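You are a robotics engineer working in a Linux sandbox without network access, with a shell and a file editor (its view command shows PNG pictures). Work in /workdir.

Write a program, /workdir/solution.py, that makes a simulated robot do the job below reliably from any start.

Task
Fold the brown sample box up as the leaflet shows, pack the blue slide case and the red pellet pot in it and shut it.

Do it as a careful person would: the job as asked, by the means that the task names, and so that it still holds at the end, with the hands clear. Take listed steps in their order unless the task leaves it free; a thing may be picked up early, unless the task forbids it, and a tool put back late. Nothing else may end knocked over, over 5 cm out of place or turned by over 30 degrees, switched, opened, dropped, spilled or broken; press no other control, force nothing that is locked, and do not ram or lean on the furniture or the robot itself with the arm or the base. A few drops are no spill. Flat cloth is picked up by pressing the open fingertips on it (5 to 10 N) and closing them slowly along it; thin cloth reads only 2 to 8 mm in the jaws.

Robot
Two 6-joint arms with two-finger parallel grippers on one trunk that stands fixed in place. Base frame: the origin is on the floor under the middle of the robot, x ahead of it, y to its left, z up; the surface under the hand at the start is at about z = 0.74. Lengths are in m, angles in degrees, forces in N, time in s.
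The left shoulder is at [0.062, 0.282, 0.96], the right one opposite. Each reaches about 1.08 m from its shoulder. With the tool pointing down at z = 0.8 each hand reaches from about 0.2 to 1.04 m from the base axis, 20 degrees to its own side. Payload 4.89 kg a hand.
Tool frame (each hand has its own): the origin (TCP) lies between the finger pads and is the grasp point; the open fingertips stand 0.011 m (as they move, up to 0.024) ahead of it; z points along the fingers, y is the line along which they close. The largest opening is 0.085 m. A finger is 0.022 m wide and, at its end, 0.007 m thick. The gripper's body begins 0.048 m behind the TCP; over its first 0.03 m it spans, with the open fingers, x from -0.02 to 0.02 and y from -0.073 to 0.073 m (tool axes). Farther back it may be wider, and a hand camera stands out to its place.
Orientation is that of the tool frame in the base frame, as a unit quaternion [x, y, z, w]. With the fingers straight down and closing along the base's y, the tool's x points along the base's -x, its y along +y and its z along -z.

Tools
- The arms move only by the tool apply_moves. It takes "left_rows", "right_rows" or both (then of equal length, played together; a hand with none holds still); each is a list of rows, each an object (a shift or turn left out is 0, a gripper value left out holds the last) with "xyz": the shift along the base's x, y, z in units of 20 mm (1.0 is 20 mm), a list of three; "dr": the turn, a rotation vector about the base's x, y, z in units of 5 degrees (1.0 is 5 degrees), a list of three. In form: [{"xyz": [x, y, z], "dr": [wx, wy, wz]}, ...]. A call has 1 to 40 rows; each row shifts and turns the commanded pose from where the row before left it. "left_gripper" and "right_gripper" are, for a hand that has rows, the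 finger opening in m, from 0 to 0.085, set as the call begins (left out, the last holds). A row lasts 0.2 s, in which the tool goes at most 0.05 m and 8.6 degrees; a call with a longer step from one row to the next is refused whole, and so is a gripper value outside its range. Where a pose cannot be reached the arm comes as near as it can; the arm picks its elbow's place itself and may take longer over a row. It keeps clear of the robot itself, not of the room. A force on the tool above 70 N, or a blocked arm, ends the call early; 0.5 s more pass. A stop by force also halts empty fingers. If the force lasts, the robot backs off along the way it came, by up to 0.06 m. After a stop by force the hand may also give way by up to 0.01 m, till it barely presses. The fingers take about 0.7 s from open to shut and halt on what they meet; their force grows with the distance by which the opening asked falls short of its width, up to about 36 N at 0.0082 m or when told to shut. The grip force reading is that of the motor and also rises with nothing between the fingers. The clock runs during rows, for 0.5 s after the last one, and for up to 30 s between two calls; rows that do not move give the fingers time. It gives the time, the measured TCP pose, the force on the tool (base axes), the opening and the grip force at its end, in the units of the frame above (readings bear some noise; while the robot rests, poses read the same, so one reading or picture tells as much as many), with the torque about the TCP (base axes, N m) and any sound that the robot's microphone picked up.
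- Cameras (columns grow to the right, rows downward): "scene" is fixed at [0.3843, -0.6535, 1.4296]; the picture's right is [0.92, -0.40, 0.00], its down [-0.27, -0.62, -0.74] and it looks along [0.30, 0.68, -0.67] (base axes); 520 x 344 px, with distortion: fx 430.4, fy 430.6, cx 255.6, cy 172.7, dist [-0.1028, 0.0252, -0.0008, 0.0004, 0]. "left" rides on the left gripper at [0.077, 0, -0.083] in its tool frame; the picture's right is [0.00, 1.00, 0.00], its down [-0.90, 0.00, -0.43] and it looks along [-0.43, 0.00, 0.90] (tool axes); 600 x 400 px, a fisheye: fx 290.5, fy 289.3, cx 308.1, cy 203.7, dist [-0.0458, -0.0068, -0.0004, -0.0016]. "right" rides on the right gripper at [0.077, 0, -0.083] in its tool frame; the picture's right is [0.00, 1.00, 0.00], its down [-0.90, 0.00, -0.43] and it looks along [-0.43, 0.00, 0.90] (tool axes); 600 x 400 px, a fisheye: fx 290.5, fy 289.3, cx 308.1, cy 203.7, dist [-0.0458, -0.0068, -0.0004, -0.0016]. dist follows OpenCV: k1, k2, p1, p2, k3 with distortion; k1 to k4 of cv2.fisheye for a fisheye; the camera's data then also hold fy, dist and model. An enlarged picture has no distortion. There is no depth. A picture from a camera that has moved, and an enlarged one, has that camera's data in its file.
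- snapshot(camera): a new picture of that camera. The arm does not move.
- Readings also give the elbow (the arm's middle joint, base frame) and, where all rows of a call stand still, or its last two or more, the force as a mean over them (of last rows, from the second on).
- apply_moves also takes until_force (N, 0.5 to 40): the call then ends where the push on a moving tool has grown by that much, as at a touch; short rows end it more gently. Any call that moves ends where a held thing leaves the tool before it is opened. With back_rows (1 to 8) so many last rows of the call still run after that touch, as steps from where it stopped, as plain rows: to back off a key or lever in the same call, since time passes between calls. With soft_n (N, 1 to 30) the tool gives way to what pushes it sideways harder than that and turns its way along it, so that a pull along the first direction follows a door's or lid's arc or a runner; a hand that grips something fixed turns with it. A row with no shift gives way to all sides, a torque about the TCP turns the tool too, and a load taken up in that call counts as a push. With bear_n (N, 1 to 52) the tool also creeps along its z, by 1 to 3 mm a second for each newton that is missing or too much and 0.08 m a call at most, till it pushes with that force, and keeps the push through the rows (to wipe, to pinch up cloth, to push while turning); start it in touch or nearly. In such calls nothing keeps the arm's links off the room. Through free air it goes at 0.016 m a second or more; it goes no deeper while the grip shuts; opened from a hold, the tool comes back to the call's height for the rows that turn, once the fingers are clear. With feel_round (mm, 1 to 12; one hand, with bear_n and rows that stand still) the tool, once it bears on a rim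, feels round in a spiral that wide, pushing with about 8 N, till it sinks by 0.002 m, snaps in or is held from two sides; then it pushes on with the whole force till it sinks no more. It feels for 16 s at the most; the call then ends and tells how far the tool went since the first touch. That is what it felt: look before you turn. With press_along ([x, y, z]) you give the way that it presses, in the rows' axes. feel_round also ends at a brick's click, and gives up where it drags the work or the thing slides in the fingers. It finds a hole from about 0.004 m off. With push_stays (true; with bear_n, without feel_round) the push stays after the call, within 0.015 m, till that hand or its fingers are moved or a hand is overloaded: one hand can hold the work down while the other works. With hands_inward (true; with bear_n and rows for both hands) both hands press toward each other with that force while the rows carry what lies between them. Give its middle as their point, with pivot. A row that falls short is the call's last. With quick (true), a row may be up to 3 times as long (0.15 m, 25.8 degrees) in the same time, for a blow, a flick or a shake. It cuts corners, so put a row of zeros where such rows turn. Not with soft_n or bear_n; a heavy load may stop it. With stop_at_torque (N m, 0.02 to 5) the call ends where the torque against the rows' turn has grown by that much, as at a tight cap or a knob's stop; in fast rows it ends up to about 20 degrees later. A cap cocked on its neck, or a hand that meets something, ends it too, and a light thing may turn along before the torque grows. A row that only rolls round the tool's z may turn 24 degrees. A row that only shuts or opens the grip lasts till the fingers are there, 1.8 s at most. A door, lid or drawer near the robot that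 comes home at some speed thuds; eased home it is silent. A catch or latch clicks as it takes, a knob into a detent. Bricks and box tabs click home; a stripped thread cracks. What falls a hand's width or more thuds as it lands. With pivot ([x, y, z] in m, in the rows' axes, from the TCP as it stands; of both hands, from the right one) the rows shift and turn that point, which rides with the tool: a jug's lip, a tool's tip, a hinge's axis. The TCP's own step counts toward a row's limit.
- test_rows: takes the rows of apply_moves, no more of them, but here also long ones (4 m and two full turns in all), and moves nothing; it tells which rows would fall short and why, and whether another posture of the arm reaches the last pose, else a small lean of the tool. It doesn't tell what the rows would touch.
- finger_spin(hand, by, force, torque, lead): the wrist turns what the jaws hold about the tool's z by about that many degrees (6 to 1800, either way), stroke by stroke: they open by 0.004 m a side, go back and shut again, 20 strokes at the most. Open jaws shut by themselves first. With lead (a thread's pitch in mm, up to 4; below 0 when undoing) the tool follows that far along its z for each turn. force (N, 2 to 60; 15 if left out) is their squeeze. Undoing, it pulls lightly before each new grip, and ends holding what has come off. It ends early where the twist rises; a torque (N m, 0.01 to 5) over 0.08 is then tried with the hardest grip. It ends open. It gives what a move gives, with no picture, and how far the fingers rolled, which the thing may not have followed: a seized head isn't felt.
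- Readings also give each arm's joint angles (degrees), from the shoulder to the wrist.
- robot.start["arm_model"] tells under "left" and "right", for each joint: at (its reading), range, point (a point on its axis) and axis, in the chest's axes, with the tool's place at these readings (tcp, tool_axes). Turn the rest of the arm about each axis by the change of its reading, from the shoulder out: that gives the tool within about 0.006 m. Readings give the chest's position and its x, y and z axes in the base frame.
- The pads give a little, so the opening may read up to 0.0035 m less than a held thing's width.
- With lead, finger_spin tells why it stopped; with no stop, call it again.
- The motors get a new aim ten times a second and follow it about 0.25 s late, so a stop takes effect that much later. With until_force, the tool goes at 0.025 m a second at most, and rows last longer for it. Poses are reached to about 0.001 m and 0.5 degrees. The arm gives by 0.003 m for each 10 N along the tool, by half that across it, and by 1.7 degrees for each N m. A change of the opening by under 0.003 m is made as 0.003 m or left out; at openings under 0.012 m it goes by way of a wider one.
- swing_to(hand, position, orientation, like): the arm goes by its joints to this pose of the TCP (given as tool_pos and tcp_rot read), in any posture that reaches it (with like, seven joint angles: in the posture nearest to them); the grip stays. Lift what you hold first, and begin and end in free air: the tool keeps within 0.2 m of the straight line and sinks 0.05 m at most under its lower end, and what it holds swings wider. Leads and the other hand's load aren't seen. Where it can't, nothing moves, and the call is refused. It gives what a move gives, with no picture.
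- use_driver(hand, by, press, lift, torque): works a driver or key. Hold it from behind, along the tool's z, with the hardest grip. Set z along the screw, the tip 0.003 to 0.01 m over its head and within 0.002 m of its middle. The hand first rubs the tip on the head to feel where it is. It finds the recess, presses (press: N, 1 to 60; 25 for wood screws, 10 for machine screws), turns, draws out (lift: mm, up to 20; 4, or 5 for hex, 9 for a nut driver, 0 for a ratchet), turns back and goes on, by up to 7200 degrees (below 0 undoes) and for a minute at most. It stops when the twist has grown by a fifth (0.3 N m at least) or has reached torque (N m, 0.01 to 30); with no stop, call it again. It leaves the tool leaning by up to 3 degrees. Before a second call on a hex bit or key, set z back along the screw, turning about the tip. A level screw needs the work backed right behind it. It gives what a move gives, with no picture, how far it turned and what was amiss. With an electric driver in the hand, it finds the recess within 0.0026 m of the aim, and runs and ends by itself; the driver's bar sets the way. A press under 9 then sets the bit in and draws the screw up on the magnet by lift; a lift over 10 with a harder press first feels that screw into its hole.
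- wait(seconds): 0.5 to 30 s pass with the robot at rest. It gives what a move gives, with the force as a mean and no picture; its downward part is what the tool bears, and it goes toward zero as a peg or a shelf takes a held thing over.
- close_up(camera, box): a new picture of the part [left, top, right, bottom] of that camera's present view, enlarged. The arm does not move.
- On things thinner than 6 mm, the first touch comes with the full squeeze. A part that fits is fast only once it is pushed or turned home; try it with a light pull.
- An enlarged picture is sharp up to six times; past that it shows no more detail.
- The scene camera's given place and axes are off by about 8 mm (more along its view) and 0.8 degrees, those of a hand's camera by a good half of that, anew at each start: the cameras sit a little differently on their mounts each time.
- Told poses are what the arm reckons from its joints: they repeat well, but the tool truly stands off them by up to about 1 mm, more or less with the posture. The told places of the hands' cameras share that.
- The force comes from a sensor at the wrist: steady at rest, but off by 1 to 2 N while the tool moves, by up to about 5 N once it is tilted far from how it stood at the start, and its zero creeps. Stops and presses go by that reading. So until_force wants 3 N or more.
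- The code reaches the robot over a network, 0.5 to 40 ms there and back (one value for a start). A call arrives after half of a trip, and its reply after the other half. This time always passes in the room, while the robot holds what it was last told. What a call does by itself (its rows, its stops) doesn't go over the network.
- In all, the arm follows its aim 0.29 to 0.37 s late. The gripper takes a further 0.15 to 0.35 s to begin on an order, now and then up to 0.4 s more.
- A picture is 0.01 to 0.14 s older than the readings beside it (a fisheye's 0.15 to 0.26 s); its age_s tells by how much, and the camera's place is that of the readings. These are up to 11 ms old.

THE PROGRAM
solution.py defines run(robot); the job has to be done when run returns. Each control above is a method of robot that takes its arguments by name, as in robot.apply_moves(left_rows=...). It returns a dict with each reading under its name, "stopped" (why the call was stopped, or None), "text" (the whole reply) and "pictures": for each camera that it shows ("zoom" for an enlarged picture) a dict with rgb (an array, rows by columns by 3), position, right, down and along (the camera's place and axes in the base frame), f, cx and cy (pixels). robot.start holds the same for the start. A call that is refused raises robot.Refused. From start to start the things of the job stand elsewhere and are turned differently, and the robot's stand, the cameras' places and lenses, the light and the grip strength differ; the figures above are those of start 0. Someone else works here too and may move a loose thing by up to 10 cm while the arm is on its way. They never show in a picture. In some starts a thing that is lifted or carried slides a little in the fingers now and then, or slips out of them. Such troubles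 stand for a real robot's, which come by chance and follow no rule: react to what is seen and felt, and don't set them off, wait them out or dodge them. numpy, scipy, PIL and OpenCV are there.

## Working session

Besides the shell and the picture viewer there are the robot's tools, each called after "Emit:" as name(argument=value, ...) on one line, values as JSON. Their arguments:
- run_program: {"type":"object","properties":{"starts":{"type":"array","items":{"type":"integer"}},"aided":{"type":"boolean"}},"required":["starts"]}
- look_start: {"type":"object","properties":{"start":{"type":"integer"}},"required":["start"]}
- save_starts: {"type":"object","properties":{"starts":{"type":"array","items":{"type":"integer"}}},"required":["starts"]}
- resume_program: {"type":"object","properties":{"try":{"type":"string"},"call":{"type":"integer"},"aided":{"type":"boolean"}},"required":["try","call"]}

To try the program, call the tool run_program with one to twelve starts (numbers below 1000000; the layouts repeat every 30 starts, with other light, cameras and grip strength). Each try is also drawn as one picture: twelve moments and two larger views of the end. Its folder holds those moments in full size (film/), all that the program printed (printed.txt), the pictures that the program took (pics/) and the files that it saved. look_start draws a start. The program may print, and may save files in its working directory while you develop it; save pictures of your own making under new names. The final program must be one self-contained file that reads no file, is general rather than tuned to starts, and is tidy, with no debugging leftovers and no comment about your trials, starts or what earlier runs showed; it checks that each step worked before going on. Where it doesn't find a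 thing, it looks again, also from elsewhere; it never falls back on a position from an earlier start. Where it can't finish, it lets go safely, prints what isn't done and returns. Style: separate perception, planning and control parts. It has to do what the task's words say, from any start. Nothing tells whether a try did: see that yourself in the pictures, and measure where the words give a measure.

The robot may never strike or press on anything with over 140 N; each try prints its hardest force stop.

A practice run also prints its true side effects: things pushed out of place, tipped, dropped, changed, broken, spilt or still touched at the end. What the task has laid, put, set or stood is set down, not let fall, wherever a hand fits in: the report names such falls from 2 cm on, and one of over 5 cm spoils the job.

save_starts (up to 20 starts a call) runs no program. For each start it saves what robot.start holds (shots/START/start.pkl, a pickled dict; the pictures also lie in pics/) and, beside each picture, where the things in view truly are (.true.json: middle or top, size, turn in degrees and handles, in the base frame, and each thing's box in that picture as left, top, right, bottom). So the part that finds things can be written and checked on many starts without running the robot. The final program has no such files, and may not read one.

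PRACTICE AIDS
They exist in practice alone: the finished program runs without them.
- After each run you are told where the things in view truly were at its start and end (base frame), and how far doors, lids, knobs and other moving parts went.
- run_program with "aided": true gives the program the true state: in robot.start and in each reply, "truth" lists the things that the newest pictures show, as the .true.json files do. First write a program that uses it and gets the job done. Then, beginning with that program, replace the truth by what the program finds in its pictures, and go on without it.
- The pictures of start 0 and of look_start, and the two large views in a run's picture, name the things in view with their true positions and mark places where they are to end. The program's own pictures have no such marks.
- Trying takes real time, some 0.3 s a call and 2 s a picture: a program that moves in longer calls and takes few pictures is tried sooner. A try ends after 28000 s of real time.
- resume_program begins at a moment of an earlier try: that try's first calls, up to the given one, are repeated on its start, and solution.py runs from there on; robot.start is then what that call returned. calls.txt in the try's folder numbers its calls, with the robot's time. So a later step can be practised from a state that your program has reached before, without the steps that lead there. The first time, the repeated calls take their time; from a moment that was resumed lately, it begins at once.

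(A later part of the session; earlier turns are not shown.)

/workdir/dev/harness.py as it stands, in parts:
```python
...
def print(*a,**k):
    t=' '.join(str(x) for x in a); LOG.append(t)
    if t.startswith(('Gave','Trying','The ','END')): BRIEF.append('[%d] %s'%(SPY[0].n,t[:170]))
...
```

```bash
cd /workdir && head -50 runs/045_start12/log.txt | cut -c1-230; echo; cat runs/046_start12/printed.txt | cut -c1-200 | head -60; echo; cat runs/047_start12/printed.txt | cut -c1-200 | head -50
```

```text
== 0 find the blank (call 0, 0 s real)
[9] found [440.9 244.5  18.4] err [-1.2 -0.1 -0.1] tilt 0 |  | true 
  edge 280.0 mounts [ 1.6  3.  -5.2 -0.  -0.5 -0. ] [ 3.6 -1.1  3.2 -0.1  0.2 -0.1] spots [445. 230. -60.] [405. 150. -66.] [520. 160.   0.]
== 1 slide the blank to where both hands reach it (call 9, 17 s real)
    [10] l [363.7 477.3   9.5] e[0.  0.1 0.5] F[ 0.5  0.7 -0.2] w0.0 r [481.4 121.    9.8] e[-0.4 -0.3  0.8] F[-0.3 -0.5  0.3] w0.0
    [11] l [363.4 477.1   2.9] e[-0.3 -0.1  3.9] F[-2.2 -1.4 13.2] w0.0 r [481.7 121.1   3.3] e[-0.2 -0.1  4.3] F[-3. -2.  8.] w0.0
  [12] stopped: stopped in row 4 (left hand): the force on the tool passed its limit at 75 N (the readings are from after the stop); the commanded pose is now the mea
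  [12] NOTE stops so far: 1, the hardest at 75 N
Trying again: stopped in row 4 (left hand): the force on the tool passed its limit at 75 N (the readings are from after the stop); the commanded pose is now the measured one
  [13] NOTE stops so far: 1, the hardest at 75 N
    [13] l [369.  478.7  92.8] e[-0.2  0.2 -0.5] F[-0.6  0.1 -0.7] w0.0 r [480.  120.1  93. ] e[ 0.8 -0.4 -0.7] F[-0.4 -0.9 -0.3] w0.0
  [14] NOTE stops so far: 1, the hardest at 75 N
[16] look [440.  243.9  17.8] err [-0.7  0.4 -0.1] tilt 0 |  | true 
  [17] NOTE stops so far: 1, the hardest at 75 N
    [17] l [365.8 476.2   9.6] e[ 0.5 -1.1  0.6] F[-0.4  0.1 -0.2] w0.0 r [479.9 120.3   9.3] e[0.2 0.1 0.3] F[-0.3 -0.9  0.3] w0.0
  [18] NOTE stops so far: 1, the hardest at 75 N
    [18] l [365.6 477.6   3.1] e[0.2 0.3 4.1] F[-1.8 -1.1 13.3] w0.0 r [479.7 120.8   3.4] e[-0.1  0.7  4.4] F[0.1 1.4 7.1] w0.0
  [19] stopped: stopped in row 7 (left hand): the force on the tool passed its limit at 80 N (the readings are from after the stop); the commanded pose is now the mea
  [19] NOTE stops so far: 2, the hardest at 80 N
Trying again: stopped in row 7 (left hand): the force on the tool passed its limit at 80 N (the readings are from after the stop); the commanded pose is now the measured one
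  [20] NOTE stops so far: 2, the hardest at 80 N
    [20] l [391.3 479.9  92.8] e[-0.5 -0.1 -0.6] F[-0.2  0.9  0. ] w0.0 r [466.9 113.2  93.2] e[ 0.5 -0.6 -0.4] F[-0.3 -0.8  0. ] w0.0
  [21] NOTE stops so far: 2, the hardest at 80 N
[23] look [436.2 239.8  13.7] err [-0.8  0.1 -0.1] tilt 0 |  | true 
  [24] NOTE stops so far: 2, the hardest at 80 N
    [24] l [378.6 478.1   9.1] e[0.7 0.3 0.1] F[0.1 0.6 0.3] w0.0 r [466.8 112.9   9.2] e[-0.1 -0.7  0.2] F[-0.7 -0.7  0.2] w0.0
  [25] NOTE stops so far: 2, the hardest at 80 N
    [25] l [378.5 478.6   3.1] e[0.6 0.7 4.1] F[-2.3 -1.1 10.8] w0.0 r [467.1 113.8   3.1] e[-0.   0.3  4.1] F[-1.6 -2.6  9. ] w0.0
  [26] stopped: stopped in row 5 (left hand): the force on the tool passed its limit at 70 N (the readings are from after the stop); the commanded pose is now the mea
  [26] NOTE stops so far: 3, the hardest at 80 N
Trying again: stopped in row 5 (left hand): the force on the tool passed its limit at 70 N (the readings are from after the stop); the commanded pose is now the measured one
  [27] NOTE stops so far: 3, the hardest at 80 N
    [27] l [393.4 478.1  92.7] e[-0.3 -0.4 -0.5] F[0.1 0.7 0.1] w0.0 r [460.2 109.8  93.1] e[ 0.3 -0.1 -0.8] F[-0.1 -1.4 -0.3] w0.0
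  [28] NOTE stops so far: 3, the hardest at 80 N
[30] look [433.6 237.5  11.4] err [-0.8 -0.  -0.3] tilt 0 |  | true 
  [31] NOTE stops so far: 3, the hardest at 80 N
    [31] l [385.4 476.5   9.3] e[ 0.2 -1.1  0.3] F[0.4 1.2 0.8] w0.0 r [459.8 109.7   9.2] e[ 0.5 -0.4  0.2] F[ 0.6 -0.6  0.5] w0.0
  [32] NOTE stops so far: 3, the hardest at 80 N
    [32] l [385.3 478.    3. ] e[0.1 0.4 4. ] F[-1.9 -0.6 12.1] w0.0 r [459.3 109.9   3.3] e[-0.  -0.   4.3] F[-1.3 -2.4  8.9] w0.0
  [33] stopped: stopped in row 5 (left hand): the force on the tool passed its limit at 70 N (the readings are from after the stop); the commanded pose is now the mea
  [33] NOTE stops so far: 4, the hardest at 80 N
Trying again: stopped in row 5 (left hand): the force on the tool passed its limit at 70 N (the readings are from after the stop); the commanded pose is now the measured one
  [34] NOTE stops so far: 4, the hardest at 80 N
    [34] l [396.2 478.   92.7] e[-0.3 -0.2 -0.5] F[-0.4  1.  -0.5] w0.0 r [456.2 108.8  93.7] e[0.3 0.3 0.2] F[-0.3 -0.7  0.4] w0.0
  [35] NOTE stops so far: 4, the hardest at 80 N
[37] look [431.9 236.8  10. ] err [-1.   0.2 -0.2] tilt 0 |  | true 
  [38] NOTE stops so far: 4, the hardest at 80 N
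    [38] l [390.  478.4   9.3] e[0.3 0.3 0.3] F[-0.5  0.4  0.5] w0.0 r [453.9 108.2   8.7] e[-0.5 -0.7 -0.3] F[ 0.1 -0.2  0.2] w0.0
  [39] NOTE stops so far: 4, the hardest at 80 N
    [39] l [389.9 478.3   3.1] e[ 0.4 -0.   4.1] F[-1.6 -1.4 13.4] w0.0 r [454.8 108.8   3.4] e[0.4 0.1 4.4] F[-2.2 -2.2  9.6] w0.0

[10] l [363.5 477.1   9.5] e[-0.1  0.   0.5] F[ 0.1  0.9 -0.1] w0.0 r [482.8 121.4   9.8] e[1.  0.1 0.8] F[ 0.1 -0.8 -0.1] w0.0
[11] l [363.6 477.2   3.1] e[-0.1  0.   4.1] F[-2.4 -0.4 13.2] w0.0 r [481.7 120.9   3.1] e[-0.1 -0.4  4.1] F[-2.1 -1.9  8.7] w0.0
[12] l [366.6 477.7   3. ] e[-0.8  0.   4. ] F[-5.2 -1.5 1 F[3.3 1.2 7.5] w0.0 [-35.8, 8.2, 0.0, 153.6, 161.6, 90.3, -13.3]
[13] l [370.  478.3   3. ] e[-1.4  0.2  4. ] F[-5.7 -0.9 1 F[3.1 1.3 9.8] w0.0 [-35.8, 8.5, 0.0, 153.2, 161.7, 90.0, -14.3]
[14] l [373.6 478.6   3.1] e[-1.5  0.1  4.1] F[-6.7  0.2 1 F[3.2 0.6 9.8] w0.0 [-35.3, 8.9, 0.0, 152.5, 161.3, 90.2, -14.7]
[15] l [377.5 479.    3.2] e[-1.5  0.2  4.2] F[-5.9 -0.6 1 F[2.4 1.3 8.3] w0.0 [-34.7, 9.3, 0.0, 151.8, 160.9, 90.3, -15.1]
[16] l [381.7 478.9   2.8] e[-1.3 -0.3  3.8] F[-6.2  0.3 1 F[2.9 1.  7.8] w0.0 [-34.6, 9.6, 0.0, 151.3, 160.8, 90.0, -15.9]
[17] l [385.2 479.6   2.9] e[-1.6  0.2  3.9] F[-6.7  0.9 1 F[2.8 0.9 9.5] w0.0 [-34.1, 10.1, 0.0, 150.6, 160.4, 90.2, -16.4]
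[18] l [389.4 480.3   2.9] e[-1.2  0.6  3.9] F[-6.5  0.5 1 F[2.5 1.3 7.5] w0.0 [-33.6, 10.5, 0.0, 149.9, 160.1, 90.4, -16.9]
[19] l [393.4 479.8   3. ] e[-1.4  0.2  4. ] F[-6.3 -0.1 1 F[2.1 1.  7.4] w0.0 [-33.5, 10.8, 0.0, 149.4, 160.1, 90.0, -17.8]
[20] l [397.4 480.1   2.9] e[-1.2  0.3  3.9] F[-6.1 -0.7 1 F[2.8 1.1 8.1] w0.0 [-33.0, 11.2, 0.0, 148.7, 159.6, 90.1, -18.4]
[21] l [401.5 480.3   3. ] e[-1.   0.3  4. ] F[-6.1 -0.9 1 F[2.5 0.  7.8] w0.0 [-32.4, 11.7, 0.0, 148.2, 160.0, 90.4, -18.8]
[22] l [405.6 480.1   3.1] e[-1.   0.2  4.1] F[-6.3 -0.3 1 F[ 2.1 -2.  10.3] w0.0 [-32.2, 12.0, 0.0, 147.7, 159.8, 90.2, -19.5]
[23] l [408.9 480.2   3.1] e[-1.6  0.4  4.1] F[-7.  -0.5 1 F[ 4.1 -0.1  9.7] w0.0 [-31.7, 12.4, 0.0, 147.0, 159.3, 90.4, -19.9]
[24] l [413.1 479.8   3. ] e[-1.4  0.2  4. ] F[-7.4 -0.5 1 F[3.7 0.5 9.6] w0.0 [-31.5, 12.7, 0.0, 146.5, 159.2, 90.2, -20.8]
[25] l [416.9 480.1   3. ] e[-1.5  0.5  4. ] F[-6.6  0.2 1 F[ 2.9 -0.4  7.9] w0.0 [-31.0, 13.1, 0.0, 145.7, 158.7, 90.3, -21.3]
[26] l [421.4 479.3   3. ] e[-1.1  0.1  4. ] F[-5.8  1.4 1 F[ 3.6 -0.9  9.8] w0.0 [-30.7, 13.4, 0.0, 145.2, 158.6, 90.1, -22.0]
[27] l [425.5 479.4   3. ] e[-0.9  0.4  4. ] F[-7.4 -0.3 1 F[2.7 0.5 9.2] w0.0 [-30.2, 13.9, 0.0, 144.5, 158.2, 90.3, -22.5]


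    [10] l [363.2 476.9   9.4] e[-0.5 -0.3  0.4] F[0.1 0.8 0.2] w0.0 r [483.2 121.    9.9] e[ 1.4 -0.3  0.9] F[-0.1 -0.9  0.5] w0.0
    [11] l [364.1 477.8   3.1] e[0.4 0.7 4.1] F[-2.5 -0.7 12.6] w0.0 r [481.2 121.1   3.2] e[-0.6 -0.2  4.2] F[-0.4 -4.2  9.1] w0.0
  [12] stopped: stopped in row 3 (left hand): the force on the tool changed by as much as was asked; the commanded pose now lies on the row'
    [12] l [370.5 478.7   3.3] e[0. 0. 0.] F[ 0.9 -0.9  2.5] w0.0 r [479.2 119.9   3.8] e[0. 0. 0.] F[-0.7 -0.5  0.5] w0.0
    [13] l [370.2 478.6  43. ] e[-0.4  0.  -0.3] F[-0.5 -0.2  0.1] w0.0 r [479.3 119.9  43.3] e[ 0.2  0.1 -0.5] F[ 0.  -1.  -0.1] w0.0
[16] look [440.4 244.4  17.2]  |  | true 
    [17] l [366.6 478.7   9.2] e[-1.3  0.3  0.2] F[-0.4  0.   0.1] w0.0 r [479.3 120.    9.2] e[ 0.5 -0.3  0.2] F[-0.6 -1.1 -0.1] w0.0
    [18] l [368.5 478.8   3.1] e[0.8 0.2 4.1] F[-2.5 -0.4 13.4] w0.0 r [478.6 120.5   3.1] e[-0.3  0.2  4.1] F[-2.  -2.3  9.8] w0.0
  [19] stopped: stopped in row 6 (left hand): the force on the tool changed by as much as was asked; the commanded pose now lies on the row'
    [19] l [393.8 480.7   3.3] e[0. 0. 0.] F[ 0.8 -0.1  1.6] w0.0 r [465.3 112.9   3.6] e[0. 0. 0.] F[0.  0.  0.1] w0.0
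    [20] l [392.9 480.   42.8] e[-0.9 -0.5 -0.5] F[-0.4  0.2 -0.4] w0.0 r [465.7 112.9  43.4] e[ 0.5  0.1 -0.2] F[-0.7 -0.7 -0.1] w0.0
[23] look [439.2 240.6  11.6]  |  | true 
    [24] l [389.7 479.9   9.5] e[-0.3 -0.8  0.5] F[-0.4  0.7  0.5] w0.0 r [465.5 112.7   8.7] e[ 0.2 -0.6 -0.3] F[ 0.  -1.1  0.3] w0.0
    [25] l [390.1 480.8   3.1] e[0.1 0.1 4.1] F[-2.3 -0.7 12.1] w0.0 r [464.8 113.5   3.3] e[-0.5  0.3  4.3] F[-1.4 -2.3  8.7] w0.0
  [26] stopped: stopped in row 5 (left hand): the force on the tool changed by as much as was asked; the commanded pose now lies on the row'
    [26] l [405.5 481.1   3.3] e[0. 0. 0.] F[0.6 0.3 1.9] w0.0 r [456.  110.3   3.4] e[0. 0. 0.] F[-0.9 -0.6  0.9] w0.0
    [27] l [405.1 481.3  43.1] e[-0.4  0.2 -0.2] F[-0.1  0.7  0. ] w0.0 r [457.  110.6  43.1] e[ 0.9  0.2 -0.3] F[-0.6 -1.  -1. ] w0.0
[30] look [438.5 239.1   8.4]  |  | true 
    [31] l [402.  480.8   9.7] e[-0.8 -0.7  0.7] F[-0.7  0.4  0.7] w0.0 r [457.1 110.5   9.3] e[-0.4 -0.   0.3] F[0.3 0.  0.2] w0.0
    [32] l [402.6 482.    3. ] e[-0.3  0.5  4. ] F[-2.7 -0.9 14.4] w0.0 r [457.  110.3   3.1] e[-0.5 -0.2  4.1] F[-1.4 -1.8  8.9] w0.0
    [33] l [587.9 416.8   3. ] e[-0.1  1.7  4. ] F[-4.9  4.9 13.9] w0.0 r [350.7 125.9   3.2] e[1.  0.1 4.2] F[ 2.1 -2.1  8.4] w0.0
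    [34] l [588.1 415.4  38.4] e[ 0.2  0.3 -0.6] F[ 0.2  0.7 -0.4] w0.0 r [349.  125.5  39.3] e[-0.6 -0.3  0.3] F[-0.3 -0.3 -0.4] w0.0
[37] look [440.9 227.5 -33.2]  |  | true 
    [38] l [458.5 442.1   9.1] e[-0.3 -0.7  0.1] F[-0.5  0.3  0.5] w0.0 r [486.5  91.5   8.8] e[ 0.  -1.  -0.2] F[-0.5 -0.5 -0.2] w0.0
    [39] l [459.1 443.    3.1] e[0.3 0.2 4.1] F[-2.2 -0.3 12.3] w0.0 r [486.3  92.6   3.4] e[-0.2  0.1  4.4] F[-1.6 -2.7  7.2] w0.0
    [40] l [548.1 415.8   2.9] e[0.2 1.6 3.9] F[-5.4  2.7 13.7] w0.0 r [416.8  90.2   3.4] e[1.8 1.2 4.4] F[ 2.4 -0.4  8.6] w0.0
    [41] l [548.4 414.7  38.7] e[ 0.5  0.5 -0.3] F[-0.7  0.3 -0.4] w0.0 r [414.1  89.7  39.1] e[-0.7  0.8  0.1] F[-0.4 -0.2 -0.6] w0.0
[44] look [438.3 231.9 -58.4]  |  | true 
```

```bash
cd /workdir && for d in runs/039_* runs/04[0-5]_*; do echo "== $d"; grep -hE "slide case|pellet pot|Trying|Gave|END|not located" $d/log.txt $d/printed.txt 2>/dev/null | grep -v "^==" | cut -c1-150 | awk '!s[$0]++' | head -24; done 2>&1 | head -190
```

```text
== runs/039_start0
Gave up: the front wall's tabs do not click home. Not done: fold the front wall up and over; fold the back wall up; fold the lid's wings and flap; tur
END LS 88 RS 88 FW 89 IW 106 WT 71 LBE 80 RBE 81 LFE 90 RFE 90
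[150] Gave up: the front wall's tabs do not click home. Not done: fold the front wall up and over; fold the back wall up; fold the lid's wings and fla
[153] END LS 88 RS 88 FW 89 IW 106 WT 71 LBE 80 RBE 81 LFE 90 RFE 90
== runs/039_start2
  [214] blue slide case [374.4 -29.8  21.3] true [373. -30.  13.] 21.0 0
  [216] blue slide case [374.5 -30.2  21. ] true [373. -30.  13.] 21.0 0
  [228] blue slide case [557.2 142.2  90. ] true [555. 143.  12.] -90.0 0
  [231] red pellet pot [ 397.  -100.8  180. ] true [ 394. -102.   13.] 7.0 0
  [233] red pellet pot [ 395.7 -102.2    0. ] true [ 394. -102.   13.] 7.0 0
  [245] red pellet pot [489.1 139.8  90. ] true [489. 140.  12.] 9.0 0
END FW 89 BW 90 LID 90 FLAP 90 LW 87 RW 87 IW 99 WT 80 LBE 90 RBE 90 LFE 90 RFE 90
[265] END FW 89 BW 90 LID 90 FLAP 90 LW 87 RW 87 IW 99 WT 80 LBE 90 RBE 90 LFE 90 RFE 90
== runs/039_start3
  [117] box not located; true [505.2 181.  -68.1] LS 88 RS 88 FW 89 IW 98 WT 80 LBE 82 RBE 85 LFE 90 RFE 90
  [211] blue slide case [424.4 -80.6  72.9] true [423. -81.  13.] 73.0 0
  [213] blue slide case [424.2 -82.8  72.8] true [423. -81.  13.] 73.0 0
  [225] blue slide case [558.2 109.8  90. ] true [556. 111.  12.] -89.0 0
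  [228] red pellet pot [ 496.  -107.8   90. ] true [ 493. -109.   13.] 59.0 0
  [230] red pellet pot [ 494.8 -109.8   90. ] true [ 493. -109.   13.] 59.0 0
  [242] red pellet pot [490.8 111.1 180. ] true [491. 112.  12.] 59.0 0
END FW 89 BW 90 LID 90 FLAP 90 LW 87 RW 87 IW 98 WT 80 LBE 90 RBE 90 LFE 90 RFE 90
[262] END FW 89 BW 90 LID 90 FLAP 90 LW 87 RW 87 IW 98 WT 80 LBE 90 RBE 90 LFE 90 RFE 90
== runs/039_start4
Trying again: the inner wall does not come upright
Trying again: the front wall is not on the finger
Gave up: the front wall does not stay up. Not done: fold the front wall up and over; fold the back wall up; fold the lid's wings and flap; turn the bo
END LS 67 RS 67 FW 52 IW 36 WT 56 LBE 81 RBE 80 LFE 81 RFE 81
[113] Trying again: the inner wall does not come upright
[127] Trying again: the front wall is not on the finger
[141] Trying again: the front wall is not on the finger
[155] Trying again: the front wall is not on the finger
[161] Gave up: the front wall does not stay up. Not done: fold the front wall up and over; fold the back wall up; fold the lid's wings and flap; turn 
[164] END LS 67 RS 67 FW 52 IW 36 WT 56 LBE 81 RBE 80 LFE 81 RFE 81
== runs/040_start4
== runs/041_start0
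== runs/042_start4
Trying again: the inner wall does not come upright
[147] Trying again: the inner wall does not come upright
== runs/043_start4
== runs/044_start10
  [166] box not located; true [468.2 179.9 -72.2] LS 89 RS 89 BW 31 IW 88 WT 91 LBE 83 RBE 83 RFE 90
  [169] box not located; true [468.2 180.  -72.3] LS 89 RS 89 FW 89 BW 31 IW 88 WT 91 LBE 83 RBE 83 RFE 90
  [172] box not located; true [468.2 180.  -72.3] LS 89 RS 89 FW 89 BW 31 IW 88 WT 91 LBE 83 RBE 83 LFE 90 RFE 90
Gave up: the box cannot be made out. Not done: fold the back wall up; fold the lid's wings and flap; turn the box for packing; pack the blue slide cas
END LS 89 RS 89 FW 89 BW 31 IW 88 WT 91 LBE 83 LFE 90 RFE 90
[172] Gave up: the box cannot be made out. Not done: fold the back wall up; fold the lid's wings and flap; turn the box for packing; pack the blue sli
[175] END LS 89 RS 89 FW 89 BW 31 IW 88 WT 91 LBE 83 LFE 90 RFE 90
== runs/044_start5
Trying again: the panel's edge slipped off the pad
  [173] box not located; true [488.7 152.1 -71.8] LS 89 RS 89 BW 25 IW 89 WT 90 LBE 81 RBE 82 RFE 90
  [176] box not located; true [488.6 152.2 -71.9] LS 89 RS 89 FW 89 BW 25 IW 89 WT 90 LBE 81 RBE 82 RFE 90
  [179] box not located; true [488.6 152.2 -71.9] LS 89 RS 89 FW 89 BW 25 IW 89 WT 90 LBE 81 RBE 82 LFE 90 RFE 90
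Gave up: the box cannot be made out. Not done: fold the back wall up; fold the lid's wings and flap; turn the box for packing; pack the blue slide cas
END LS 89 RS 89 FW 89 BW 25 IW 89 WT 90 LBE 81 RBE 82 LFE 90 RFE 90
[39] Trying again: the panel's edge slipped off the pad
[179] Gave up: the box cannot be made out. Not done: fold the back wall up; fold the lid's wings and flap; turn the box for packing; pack the blue sli
[182] END LS 89 RS 89 FW 89 BW 25 IW 89 WT 90 LBE 81 RBE 82 LFE 90 RFE 90
== runs/044_start6
Trying again: the panel's edge slipped off the pad
  [231] blue slide case [544.6 -47.4 101.3] true [544. -48.  13.] -78.0 0
  [233] blue slide case [543.6 -48.5 101.5] true [544. -48.  13.] -78.0 0
  [245] blue slide case [556.2 138.7  90. ] true [555. 140.  12.] 90.0 0
  [248] red pellet pot [470.1 -57.    0. ] true [469. -58.  13.] -92.0 0
  [250] red pellet pot [469.7 -58.9 180. ] true [469. -58.  13.] -92.0 0
  [262] red pellet pot [489.5 140.2   0. ] true [491. 141.  12.] -93.0 0
END FW 89 BW 90 LID 91 FLAP 90 RW 87 IW 89 WT 90 LBE 90 RBE 90 LFE 90 RFE 90
[26] Trying again: the panel's edge slipped off the pad
[282] END FW 89 BW 90 LID 91 FLAP 90 RW 87 IW 89 WT 90 LBE 90 RBE 90 LFE 90 RFE 90
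== runs/044_start7
  [220] blue slide case [ 490.2 -215.6   90. ] true [ 488. -215.   13.] -91.0 0
  [222] blue slide case [ 489.9 -214.    90. ] true [ 488. -215.   13.] -91.0 0
  [234] blue slide case [558.4 101.5  91.2] true [555. 100.  12.] -89.0 0
  [237] red pellet pot [ 414.8 -210.    45. ] true [ 414. -209.   13.] -105.0 0
  [239] red pellet pot [ 415.5 -207.9  180. ] true [ 414. -209.   13.] -105.0 0
  [251] red pellet pot [489. 102.  90.] true [489. 101.  12.] -103.0 0
END FW 89 BW 90 LID 90 FLAP 90 LW 87 RW 87 IW 90 WT 90 LBE 90 RBE 90 LFE 90 RFE 90
[271] END FW 89 BW 90 LID 90 FLAP 90 LW 87 RW 87 IW 90 WT 90 LBE 90 RBE 90 LFE 90 RFE 90
== runs/044_start8
  [151] box not located; true [435.3 159.1 -60.1] RS 89 FW 89 BW 34 IW 88 WT 90 LBE 84 RBE 83 RFE 90
  [154] box not located; true [435.4 159.2 -60.2] LS 89 RS 89 FW 89 BW 34 IW 88 WT 90 LBE 84 RBE 83 RFE 90
  [157] box not located; true [435.4 159.2 -60.2] LS 89 RS 89 FW 89 BW 34 IW 88 WT 90 LBE 84 RBE 83 LFE 90 RFE 90
Gave up: the box cannot be made out. Not done: fold the back wall up; fold the lid's wings and flap; turn the box for packing; pack the blue slide cas
END LS 89 FW 89 BW 34 IW 88 WT 90 LBE 84 RBE 83 LFE 90
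[157] Gave up: the box cannot be made out. Not done: fold the back wall up; fold the lid's wings and flap; turn the box for packing; pack the blue sli
[160] END LS 89 FW 89 BW 34 IW 88 WT 90 LBE 84 RBE 83 LFE 90
== runs/044_start9
  [210] box not located; true [499.4 159.9 -72. ] LS 90 RS 89 BW 31 FLAP 73 LW 85 RW 85 IW 89 WT 90 LBE 83 RBE 82 RFE 90
  [213] box not located; true [499.4 159.9 -72. ] LS 90 RS 89 BW 31 FLAP 73 LW 85 RW 85 IW 89 WT 90 LBE 83 RBE 82 RFE 90
  [216] box not located; true [499.4 159.8 -71.9] LS 90 RS 89 FW 89 BW 31 FLAP 73 LW 85 RW 85 IW 89 WT 90 LBE 83 RBE 82 LFE 90 RFE 90
Gave up: the box cannot be made out. Not done: fold the lid's wings and flap; turn the box for packing; pack the blue slide case; pack the red pellet 
END LS 90 RS 89 FW 89 BW 31 FLAP 73 LW 85 IW 89 WT 90 LBE 83 LFE 90 RFE 90
[216] Gave up: the box cannot be made out. Not done: fold the lid's wings and flap; turn the box for packing; pack the blue slide case; pack the red p
[219] END LS 90 RS 89 FW 89 BW 31 FLAP 73 LW 85 IW 89 WT 90 LBE 83 LFE 90 RFE 90
== runs/045_start10
  [245] blue slide case [ 537.9 -271.9  139.2] true [ 536. -270.   13.] 139.0 0
  [247] blue slide case [ 536.6 -270.8  138.8] true [ 536. -270.   13.] 139.0 0
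  [259] blue slide case [556.3  97.5  90. ] true [555.  98.  12.] -90.0 0
  [262] red pellet pot [ 593.3 -218.6  180. ] true [ 589. -217.   13.] 125.0 0
  [264] red pellet pot [ 590.2 -217.7   90. ] true [ 589. -217.   13.] 125.0 0
  [276] red pellet pot [488.2  97.8  90. ] true [489.  98.  12.] 125.0 0
END FW 89 BW 90 LID 91 FLAP 90 LW 87 RW 87 IW 88 WT 90 LBE 90 RBE 90 LFE 90 RFE 90
[296] END FW 89 BW 90 LID 91 FLAP 90 LW 87 RW 87 IW 88 WT 90 LBE 90 RBE 90 LFE 90 RFE 90
== runs/045_start11
Trying again: the panel's edge slipped off the pad
  [261] blue slide case [ 635.9 -301.5   52.5] true [ 634. -300.   13.] -127.0 0
  [263] blue slide case [ 634.4 -300.1   52.6] true [ 634. -300.   13.] -127.0 0
  [275] blue slide case [577.4 100.4  90. ] true [576. 101.  12.] 91.0 0
  [278] red pellet pot [ 580.1 -252.6  180. ] true [ 578. -251.   13.] -141.0 0
  [280] red pellet pot [ 578.4 -250.6   90. ] true [ 578. -251.   13.] -141.0 0
  [292] red pellet pot [510.2  99.2  90. ] true [511.  99.  12.] -141.0 0
Trying again: stopped in row 2 (left hand): the force on the tool passed its limit at 84 N (the readings are from after the stop) (hand on the other a
END FW 89 BW 90 LID 90 FLAP 90 LW 87 RW 87 IW 90 WT 89 LBE 90 RBE 90 LFE 90 RFE 90
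[27] Trying again: the panel's edge slipped off the pad
[311] Trying again: stopped in row 2 (left hand): the force on the tool passed its limit at 84 N (the readings are from after the stop) (hand on the o
[318] END FW 89 BW 90 LID 90 FLAP 90 LW 87 RW 87 IW 90 WT 89 LBE 90 RBE 90 LFE 90 RFE 90
== runs/045_start12
Trying again: stopped in row 4 (left hand): the force on the tool passed its limit at 75 N (the readings are from after the stop); the commanded pose 
Trying again: stopped in row 7 (left hand): the force on the tool passed its limit at 80 N (the readings are from after the stop); the commanded pose 
Trying again: stopped in row 5 (left hand): the force on the tool passed its limit at 70 N (the readings are from after the stop); the commanded pose 
Trying again: stopped in row 6 (left hand): the force on the tool passed its limit at 74 N (the readings are from after the stop); the commanded pose 
  [283] blue slide case [552.  -86.  175.6] true [551. -86.  13.] 176.0 0
  [285] blue slide case [551.3 -87.2 175.6] true [551. -86.  13.] 176.0 0
  [297] blue slide case [557.2 159.4  90. ] true [555. 160.  12.] -90.0 0
  [300] red pellet pot [563.8  -9.6   0. ] true [562. -12.  13.] 162.0 0
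  [302] red pellet pot [562.5 -12.8 135. ] true [562. -12.  13.] 162.0 0
  [314] red pellet pot [488.4 161.3  90. ] true [489. 161.  12.] 162.0 0
END FW 89 BW 90 LID 90 FLAP 90 LW 87 RW 87 IW 89 WT 90 LBE 90 RBE 90 LFE 90 RFE 90
[12] Trying again: stopped in row 4 (left hand): the force on the tool passed its limit at 75 N (the readings are from after the stop); the commanded 
[19] Trying again: stopped in row 7 (left hand): the force on the tool passed its limit at 80 N (the readings are from after the stop); the commanded 
[26] Trying again: stopped in row 5 (left hand): the force on the tool passed its limit at 70 N (the readings are from after the stop); the commanded 
[33] Trying again: stopped in row 5 (left hand): the force on the tool passed its limit at 70 N (the readings are from after the stop); the commanded 
[40] Trying again: stopped in row 6 (left hand): the force on the tool passed its limit at 74 N (the readings are from after the stop); the commanded 
[334] END FW 89 BW 90 LID 90 FLAP 90 LW 87 RW 87 IW 89 WT 90 LBE 90 RBE 90 LFE 90 RFE 90
== runs/045_start5
Trying again: the panel's edge slipped off the pad
  [297] blue slide case [ 460.4 -101.6  132. ] true [ 458. -103.   13.] 131.0 0
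  [299] blue slide case [ 460.5 -103.2  131.5] true [ 458. -103.   13.] 131.0 0
  [311] blue slide case [560.3 129.   90. ] true [557. 129.  12.] 90.0 0
  [314] red pellet pot [522.5 -54.7  63.4] true [518. -57.  13.] 117.0 0
  [316] red pellet pot [520.5 -57.6  90. ] true [518. -57.  13.] 117.0 0
  [328] red pellet pot [490.8 127.3 180. ] true [489. 128.  12.] 118.0 0
Trying again: stopped in row 2 (right hand): the force on the tool passed its limit at 90 N (the readings are from after the stop) (hand on the other 
Trying again: stopped in row 2 (right hand): the force on the tool passed its limit at 86 N (the readings are from after the stop) (hand on the other 
Trying again: stopped in row 2 (right hand): the force on the tool passed its limit at 88 N (the readings are from after the stop) (hand on the other 
Gave up: the lid does not stay shut. Not done: shut the lid
END FW 89 BW 90 LID 91 FLAP 89 RW 87 IW 89 WT 90 LBE 90 RBE 90 LFE 90 RFE 90
[32] Trying again: the panel's edge slipped off the pad
[46] Trying again: the panel's edge slipped off the pad
[79] Trying again: the panel's edge slipped off the pad
[347] Trying again: stopped in row 2 (right hand): the force on the tool passed its limit at 90 N (the readings are from after the stop) (hand on the 
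[353] Trying again: stopped in row 2 (right hand): the force on the tool passed its limit at 86 N (the readings are from after the stop) (hand on the 
[360] Trying again: stopped in row 2 (right hand): the force on the tool passed its limit at 88 N (the readings are from after the stop) (hand on the 
[364] Gave up: the lid does not stay shut. Not done: shut the lid
[367] END FW 89 BW 90 LID 91 FLAP 89 RW 87 IW 89 WT 90 LBE 90 RBE 90 LFE 90 RFE 90
```

```bash
cd /workdir && ls shots/5 shots/5/pics; python3 - <<'E'
import json,glob
for s in range(20):
    T={}
    for f in glob.glob(f'shots/{s}/**/*.true.json',recursive=True):
        d=json.load(open(f)); d=d if isinstance(d,list) else d.get('things',d)
        for t in d: T[t['name']]=t
    print(s,*[(n.split()[-1],T[n].get('centre'),T[n].get('yaw')) for n in ('brown sample box','blue slide case','red pellet pot') if n in T])
print(list(T))
E
grep -h "found \[" runs/039_*/log.txt runs/044_*/log.txt runs/045_*/log.txt runs/039_*/printed.txt | cut -c1-80
```

```text
shots/5:
pics
start.pkl

shots/5/pics:
000_left.json
000_left.png
000_left.true.json
000_right.json
000_right.png
000_right.true.json
000_scene.json
000_scene.png
000_scene.true.json
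0 ('box', [0.517, 0.131, 0.741], -108.0) ('case', [0.563, -0.196, 0.753], 62.0) ('pot', [0.627, -0.236, 0.753], 48.0)
1 ('box', [0.472, 0.139, 0.741], -105.0) ('case', [0.569, -0.28, 0.753], -143.0) ('pot', [0.528, -0.217, 0.753], -157.0)
2 ('box', [0.486, 0.233, 0.741], -58.0) ('case', [0.373, -0.03, 0.753], 21.0) ('pot', [0.394, -0.102, 0.753], 7.0)
3 ('box', [0.517, 0.191, 0.741], -31.0) ('case', [0.423, -0.081, 0.753], 73.0) ('pot', [0.493, -0.109, 0.753], 59.0)
4 ('box', [0.567, 0.259, 0.741], -95.0) ('case', [0.517, 0.024, 0.753], 33.0) ('pot', [0.553, -0.041, 0.753], 19.0)
5 ('box', [0.502, 0.227, 0.741], 6.0) ('case', [0.458, -0.103, 0.753], 131.0) ('pot', [0.518, -0.057, 0.753], 117.0)
6 ('box', [0.419, 0.185, 0.741], -84.0) ('case', [0.544, -0.048, 0.753], -78.0) ('pot', [0.469, -0.058, 0.753], -92.0)
7 ('box', [0.494, 0.153, 0.741], -120.0) ('case', [0.488, -0.215, 0.753], -91.0) ('pot', [0.414, -0.209, 0.753], -105.0)
8 ('box', [0.522, 0.12, 0.741], -1.0) ('case', [0.51, -0.177, 0.753], -105.0) ('pot', [0.439, -0.152, 0.753], -119.0)
9 ('box', [0.458, 0.222, 0.741], -122.0) ('case', [0.45, -0.053, 0.753], 82.0) ('pot', [0.523, -0.068, 0.753], 68.0)
10 ('box', [0.519, 0.138, 0.741], 160.0) ('case', [0.536, -0.27, 0.753], 139.0) ('pot', [0.589, -0.217, 0.753], 125.0)
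11 ('box', [0.624, 0.006, 0.741], -33.0) ('case', [0.634, -0.3, 0.753], -127.0) ('pot', [0.578, -0.251, 0.753], -141.0)
12 ('box', [0.442, 0.245, 0.741], 18.0) ('case', [0.551, -0.086, 0.753], 176.0) ('pot', [0.562, -0.012, 0.753], 162.0)
13 ('box', [0.471, 0.1, 0.741], -80.0) ('case', [0.527, -0.121, 0.753], 56.0) ('pot', [0.586, -0.168, 0.753], 42.0)
14 ('box', [0.473, 0.018, 0.741], -49.0) ('case', [0.508, -0.287, 0.753], -61.0) ('pot', [0.441, -0.319, 0.753], -75.0)
15 ('box', [0.516, 0.09, 0.741], -97.0) ('case', [0.561, -0.207, 0.753], -31.0) ('pot', [0.518, -0.268, 0.753], -45.0)
16 ('box', [0.541, 0.204, 0.742], -152.0) ('case', [0.638, -0.095, 0.753], 30.0) ('pot', [0.671, -0.162, 0.753], 16.0)
17 ('box', [0.512, 0.157, 0.741], 15.0) ('case', [0.469, -0.132, 0.753], 15.0) ('pot', [0.483, -0.206, 0.753], 1.0)
18 ('box', [0.537, 0.103, 0.741], -58.0) ('case', [0.623, -0.249, 0.753], -161.0) ('pot', [0.604, -0.177, 0.753], -175.0)
19 ('box', [0.552, 0.18, 0.741], -82.0) ('case', [0.49, -0.125, 0.753], -23.0) ('pot', [0.456, -0.192, 0.753], -37.0)
['brown sample box', 'blue slide case', 'brown sample box inside', 'red pellet pot', 'grey sample tray', 'brown sample box left back ear', 'brown sample box left lid wing', 'brown sample box left side', 'brown sample box back wall', 'brown sample box lid', 'brown sample box right front ear', 'brown sample box lid flap', 'brown sample box left front ear', 'brown sample box right side', 'brown sample box right back ear', 'brown sample box front wall']
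[18] found [ 516.8  130.2 -107.6] err [ 0.9 -0.3  0.6] tilt 0 |  | true 
[9] found [486.8 232.7 -57.8] err [ 0.8 -0.   0.1] tilt 0 |  | true 
[9] found [516.6 190.6 -30.5] err [ 0.  -0.4  0.4] tilt 0 |  | true 
[9] found [566.9 258.8 -95.3] err [ 0.2  0.3 -0. ] tilt 0 |  | true 
[9] found [ 519.2  136.9 -200.5] err [-0.4  0.6 -0.3] tilt 0 |  | true 
[9] found [501.4 226.9   6.6] err [-0.4 -0.2  0.3] tilt 0 |  | true 
[9] found [417.9 184.6 -84.2] err [ 0.3 -0.8 -0.1] tilt 0 |  | true 
[9] found [ 494.6  152.4 -119.6] err [0.3 0.4 0.4] tilt 0 |  | true 
[9] found [521.8 120.2  -0.6] err [-0.   0.2  0.1] tilt 0 |  | true 
[9] found [ 457.9  221.6 -121.6] err [0.2 0.1 0. ] tilt 0 |  | true 
[9] found [ 519.2  136.9 -200.5] err [-0.5  0.6 -0.4] tilt 0 |  | true 
[9] found [624.    6.1 -32.8] err [ 0.1 -0.1 -0.1] tilt 0 |  | true 
[9] found [440.9 244.5  18.4] err [-1.2 -0.1 -0.1] tilt 0 |  | true 
[9] found [501.8 227.2   6.6] err [-0.   0.   0.3] tilt 0 |  | true 
```

```bash
cd /workdir && for d in runs/044_start{5,6,7,8,9,10} runs/045_start{5,10,11,12}; do echo "== $d"; awk '/^== 5/{f=1} /^== 6/{f=0} f' $d/log.txt | grep -E "l \[-9[0-9. ]+ +[78][0-9]\.[0-9] |look|stopped|heard" | cut -c1-170 | head -8; done; tail -3 runs/045_start11/calls.txt | cut -c1-200; grep -h "left the tool" runs/04[45]*/log.txt | cut -c1-200 | head
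```

```text
== runs/044_start5
[161] look [475.8 147.8 -71.7] err [ 1.5 -0.5  0.5] tilt 0 |  | true LS 89 RS 89 FW 89 IW 89 WT 90 LBE 80 RBE 82 LFE 90 RFE 90
    [167] l [-91.4  84.8  56.8] e[0.2 1.1 5.1] F[ 1.6 -0.9 14.6] w3.3
== runs/044_start6
[147] look [456.1 178.6 -72.4] err [ 0.3 -0.6  0. ] tilt 0 |  | true LS 90 RS 89 FW 89 IW 89 WT 90 LBE 80 RBE 82 LFE 90 RFE 90
    [153] l [-91.2  83.8  54.9] e[0.1 0.  3.4] F[0.1 0.8 3.4] w3.0
[159] look [457.5 178.2 -72.7] down err [ 1.4 -0.3  0.3] tilt 33 | BW 33 | true LS 89 RS 89 FW 89 BW 34 IW 89 WT 90 LBE 84 RBE 83 LFE 90 RFE 90
== runs/044_start7
[137] look [465.4 159.6 -65.8] err [1.3 0.9 0.5] tilt 0 |  | true LS 90 RS 89 FW 89 IW 89 WT 90 LBE 79 RBE 81 LFE 90 RFE 90
    [143] l [-90.6  84.3  53.9] e[0.8 0.4 2.4] F[-0.4 -0.5  4.8] w2.9
[149] look [468.2 158.4 -65.4] down err [1.3 1.5 0.6] tilt 34 | BW 34 | true LS 89 RS 89 FW 89 BW 34 IW 90 WT 90 LBE 83 RBE 83 LFE 90 RFE 90
== runs/044_start8
[139] look [435.1 159.4 -59.9] err [ 0.2 -0.   0.1] tilt 0 |  | true LS 90 RS 89 FW 89 IW 88 WT 90 LBE 82 RBE 80 LFE 90 RFE 90
    [145] l [-90.8  84.3  54.2] e[0.6 0.5 2.6] F[-1.4 -1.2  2.3] w2.9
== runs/044_start9
[140] look [494.6 160.3 -72.2] err [-0.2 -0.3  0.1] tilt 0 |  | true LS 89 RS 89 FW 89 IW 89 WT 90 LBE 82 RBE 80 LFE 90 RFE 90
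    [146] l [-90.6  84.7  54.8] e[0.9 1.  3.2] F[1.9 0.9 3.6] w2.8
[152] look [498.6 161.2 -72.2] down err [-0.8  0.1 -0.2] tilt 33 | BW 32 | true LS 90 RS 89 FW 89 BW 33 IW 89 WT 90 LBE 84 RBE 83 LFE 90 RFE 90
== runs/044_start10
[154] look [466.2 179.5 -72.1] err [-0.2  0.2  0. ] tilt 0 |  | true LS 90 RS 89 FW 89 IW 88 WT 91 LBE 80 RBE 82 LFE 90 RFE 90
    [160] l [-91.5  84.5  54.2] e[-0.2  0.7  2.6] F[-1.5 -3.5  3.3] w2.9
== runs/045_start5
[186] look [476.7 148.6 -71.6] err [1.6 0.  0.6] tilt 0 |  | true LS 90 RS 89 FW 89 IW 89 WT 90 LBE 80 RBE 82 LFE 90 RFE 90
    [192] l [-91.3  84.5  54.1] e[0.2 0.7 2.5] F[ 0.5 -2.1  6.6] w3.3
[198] look [495.6 154.8 -71.4] err [ 1.2 -0.2  0.4] tilt 0 | BW 15 | true LS 89 RS 89 FW 89 BW 16 LID -2 IW 89 WT 90 LBE 80 RBE 81 RFE 90
[210] look [500.2 154.4 -71.1] down err [ 2.1 -0.2  0.9] tilt 33 | BW 33 | true LS 89 RS 89 FW 89 BW 33 IW 89 WT 90 LBE 83 RBE 83 LFE 90 RFE 90
== runs/045_start10
[153] look [464.9 178.9 -72.5] err [ 0.2  0.1 -0.2] tilt 0 |  | true LS 90 RS 89 FW 89 IW 88 WT 91 LBE 79 RBE 82 LFE 90 RFE 90
    [159] l [-91.5  84.5  54.7] e[-0.   0.7  3.1] F[-2.1 -2.5  5.4] w2.9
[165] look [468.8 180.1 -72.9] err [-0.1 -0.  -0.2] tilt 0 | BW 30 | true LS 89 RS 89 BW 30 IW 88 WT 90 LBE 82 RBE 82 RFE 90
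== runs/045_start11
[155] look [525.6 149.  -78. ] err [ 0.3  0.6 -0. ] tilt 0 |  | true LS 90 RS 89 FW 89 IW 89 WT 90 LBE 79 RBE 80 LFE 90 RFE 90
    [161] l [-90.5  84.8  55.4] e[1.  1.  3.8] F[ 1.  -2.4  3.3] w3.2
[167] look [539.1 152.7 -78.1] err [-0.1  0.2 -0. ] tilt 0 | BW 23 | true LS 89 RS 89 BW 24 IW 90 WT 89 LBE 80 RBE 80 RFE 90
    [173] l [-90.8  84.2  53.8] e[0.7 0.4 2.2] F[ 1.  -2.1  1.3] w2.9
[179] look [541.3 152.2 -78.2] down err [ 0.1  0.3 -0.2] tilt 33 | BW 33 | true LS 89 RS 89 FW 89 BW 34 IW 90 WT 89 LBE 83 RBE 83 LFE 90 RFE 90
== runs/045_start12
[179] look [404.6 149.7 -65.8] err [-0.4 -1.1  0.1] tilt 0 |  | true LS 89 RS 89 FW 89 IW 89 WT 90 LBE 81 RBE 80 LFE 90 RFE 90
    [185] l [-91.3  84.6  55.8] e[0.1 0.9 4.2] F[0.3 0.6 6.7] w3.2
[191] look [420.6 158.4 -66. ] err [-0.5 -1.3 -0. ] tilt 0 | BW 18 | true LS 89 RS 89 FW 89 BW 19 IW 89 WT 90 LBE 81 RBE 80 RFE 90
    [197] l [-91.5  84.9  54.6] e[0.  1.2 2.8] F[0.1 0.7 6. ] w3.2
[203] look [424.1 159.6 -66.2] down err [-1.  -0.8 -0.2] tilt 34 | BW 33 | true LS 89 RS 89 FW 89 BW 34 IW 89 WT 90 LBE 83 RBE 83 LFE 90 RFE 90
316 613.4 s wait
317 613.4 s snapshot
318 613.4 s snapshot
  [172] stopped: stopped in row 4 (left hand): the held thing left the tool; the commanded pose is now the measured one
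  [191] stopped: stopped in row 4 (right hand): the held thing left the tool; the commanded pose is now the measured one
  [162] stopped: stopped in row 4 (left hand): the held thing left the tool; the commanded pose is now the measured one
  [181] stopped: stopped in row 4 (right hand): the held thing left the tool; the commanded pose is now the measured one
  [166] stopped: stopped in row 3 (left hand): the held thing left the tool; the commanded pose is now the measured one
  [186] stopped: stopped in row 3 (right hand): the held thing left the tool; the commanded pose is now the measured one
  [179] stopped: stopped in row 4 (left hand): the held thing left the tool; the commanded pose is now the measured one
  [201] stopped: stopped in row 4 (right hand): the held thing left the tool; the commanded pose is now the measured one
  [195] stopped: stopped in row 4 (left hand): the held thing left the tool; the commanded pose is now the measured one
  [217] stopped: stopped in row 4 (right hand): the held thing left the tool; the commanded pose is now the measured one
```

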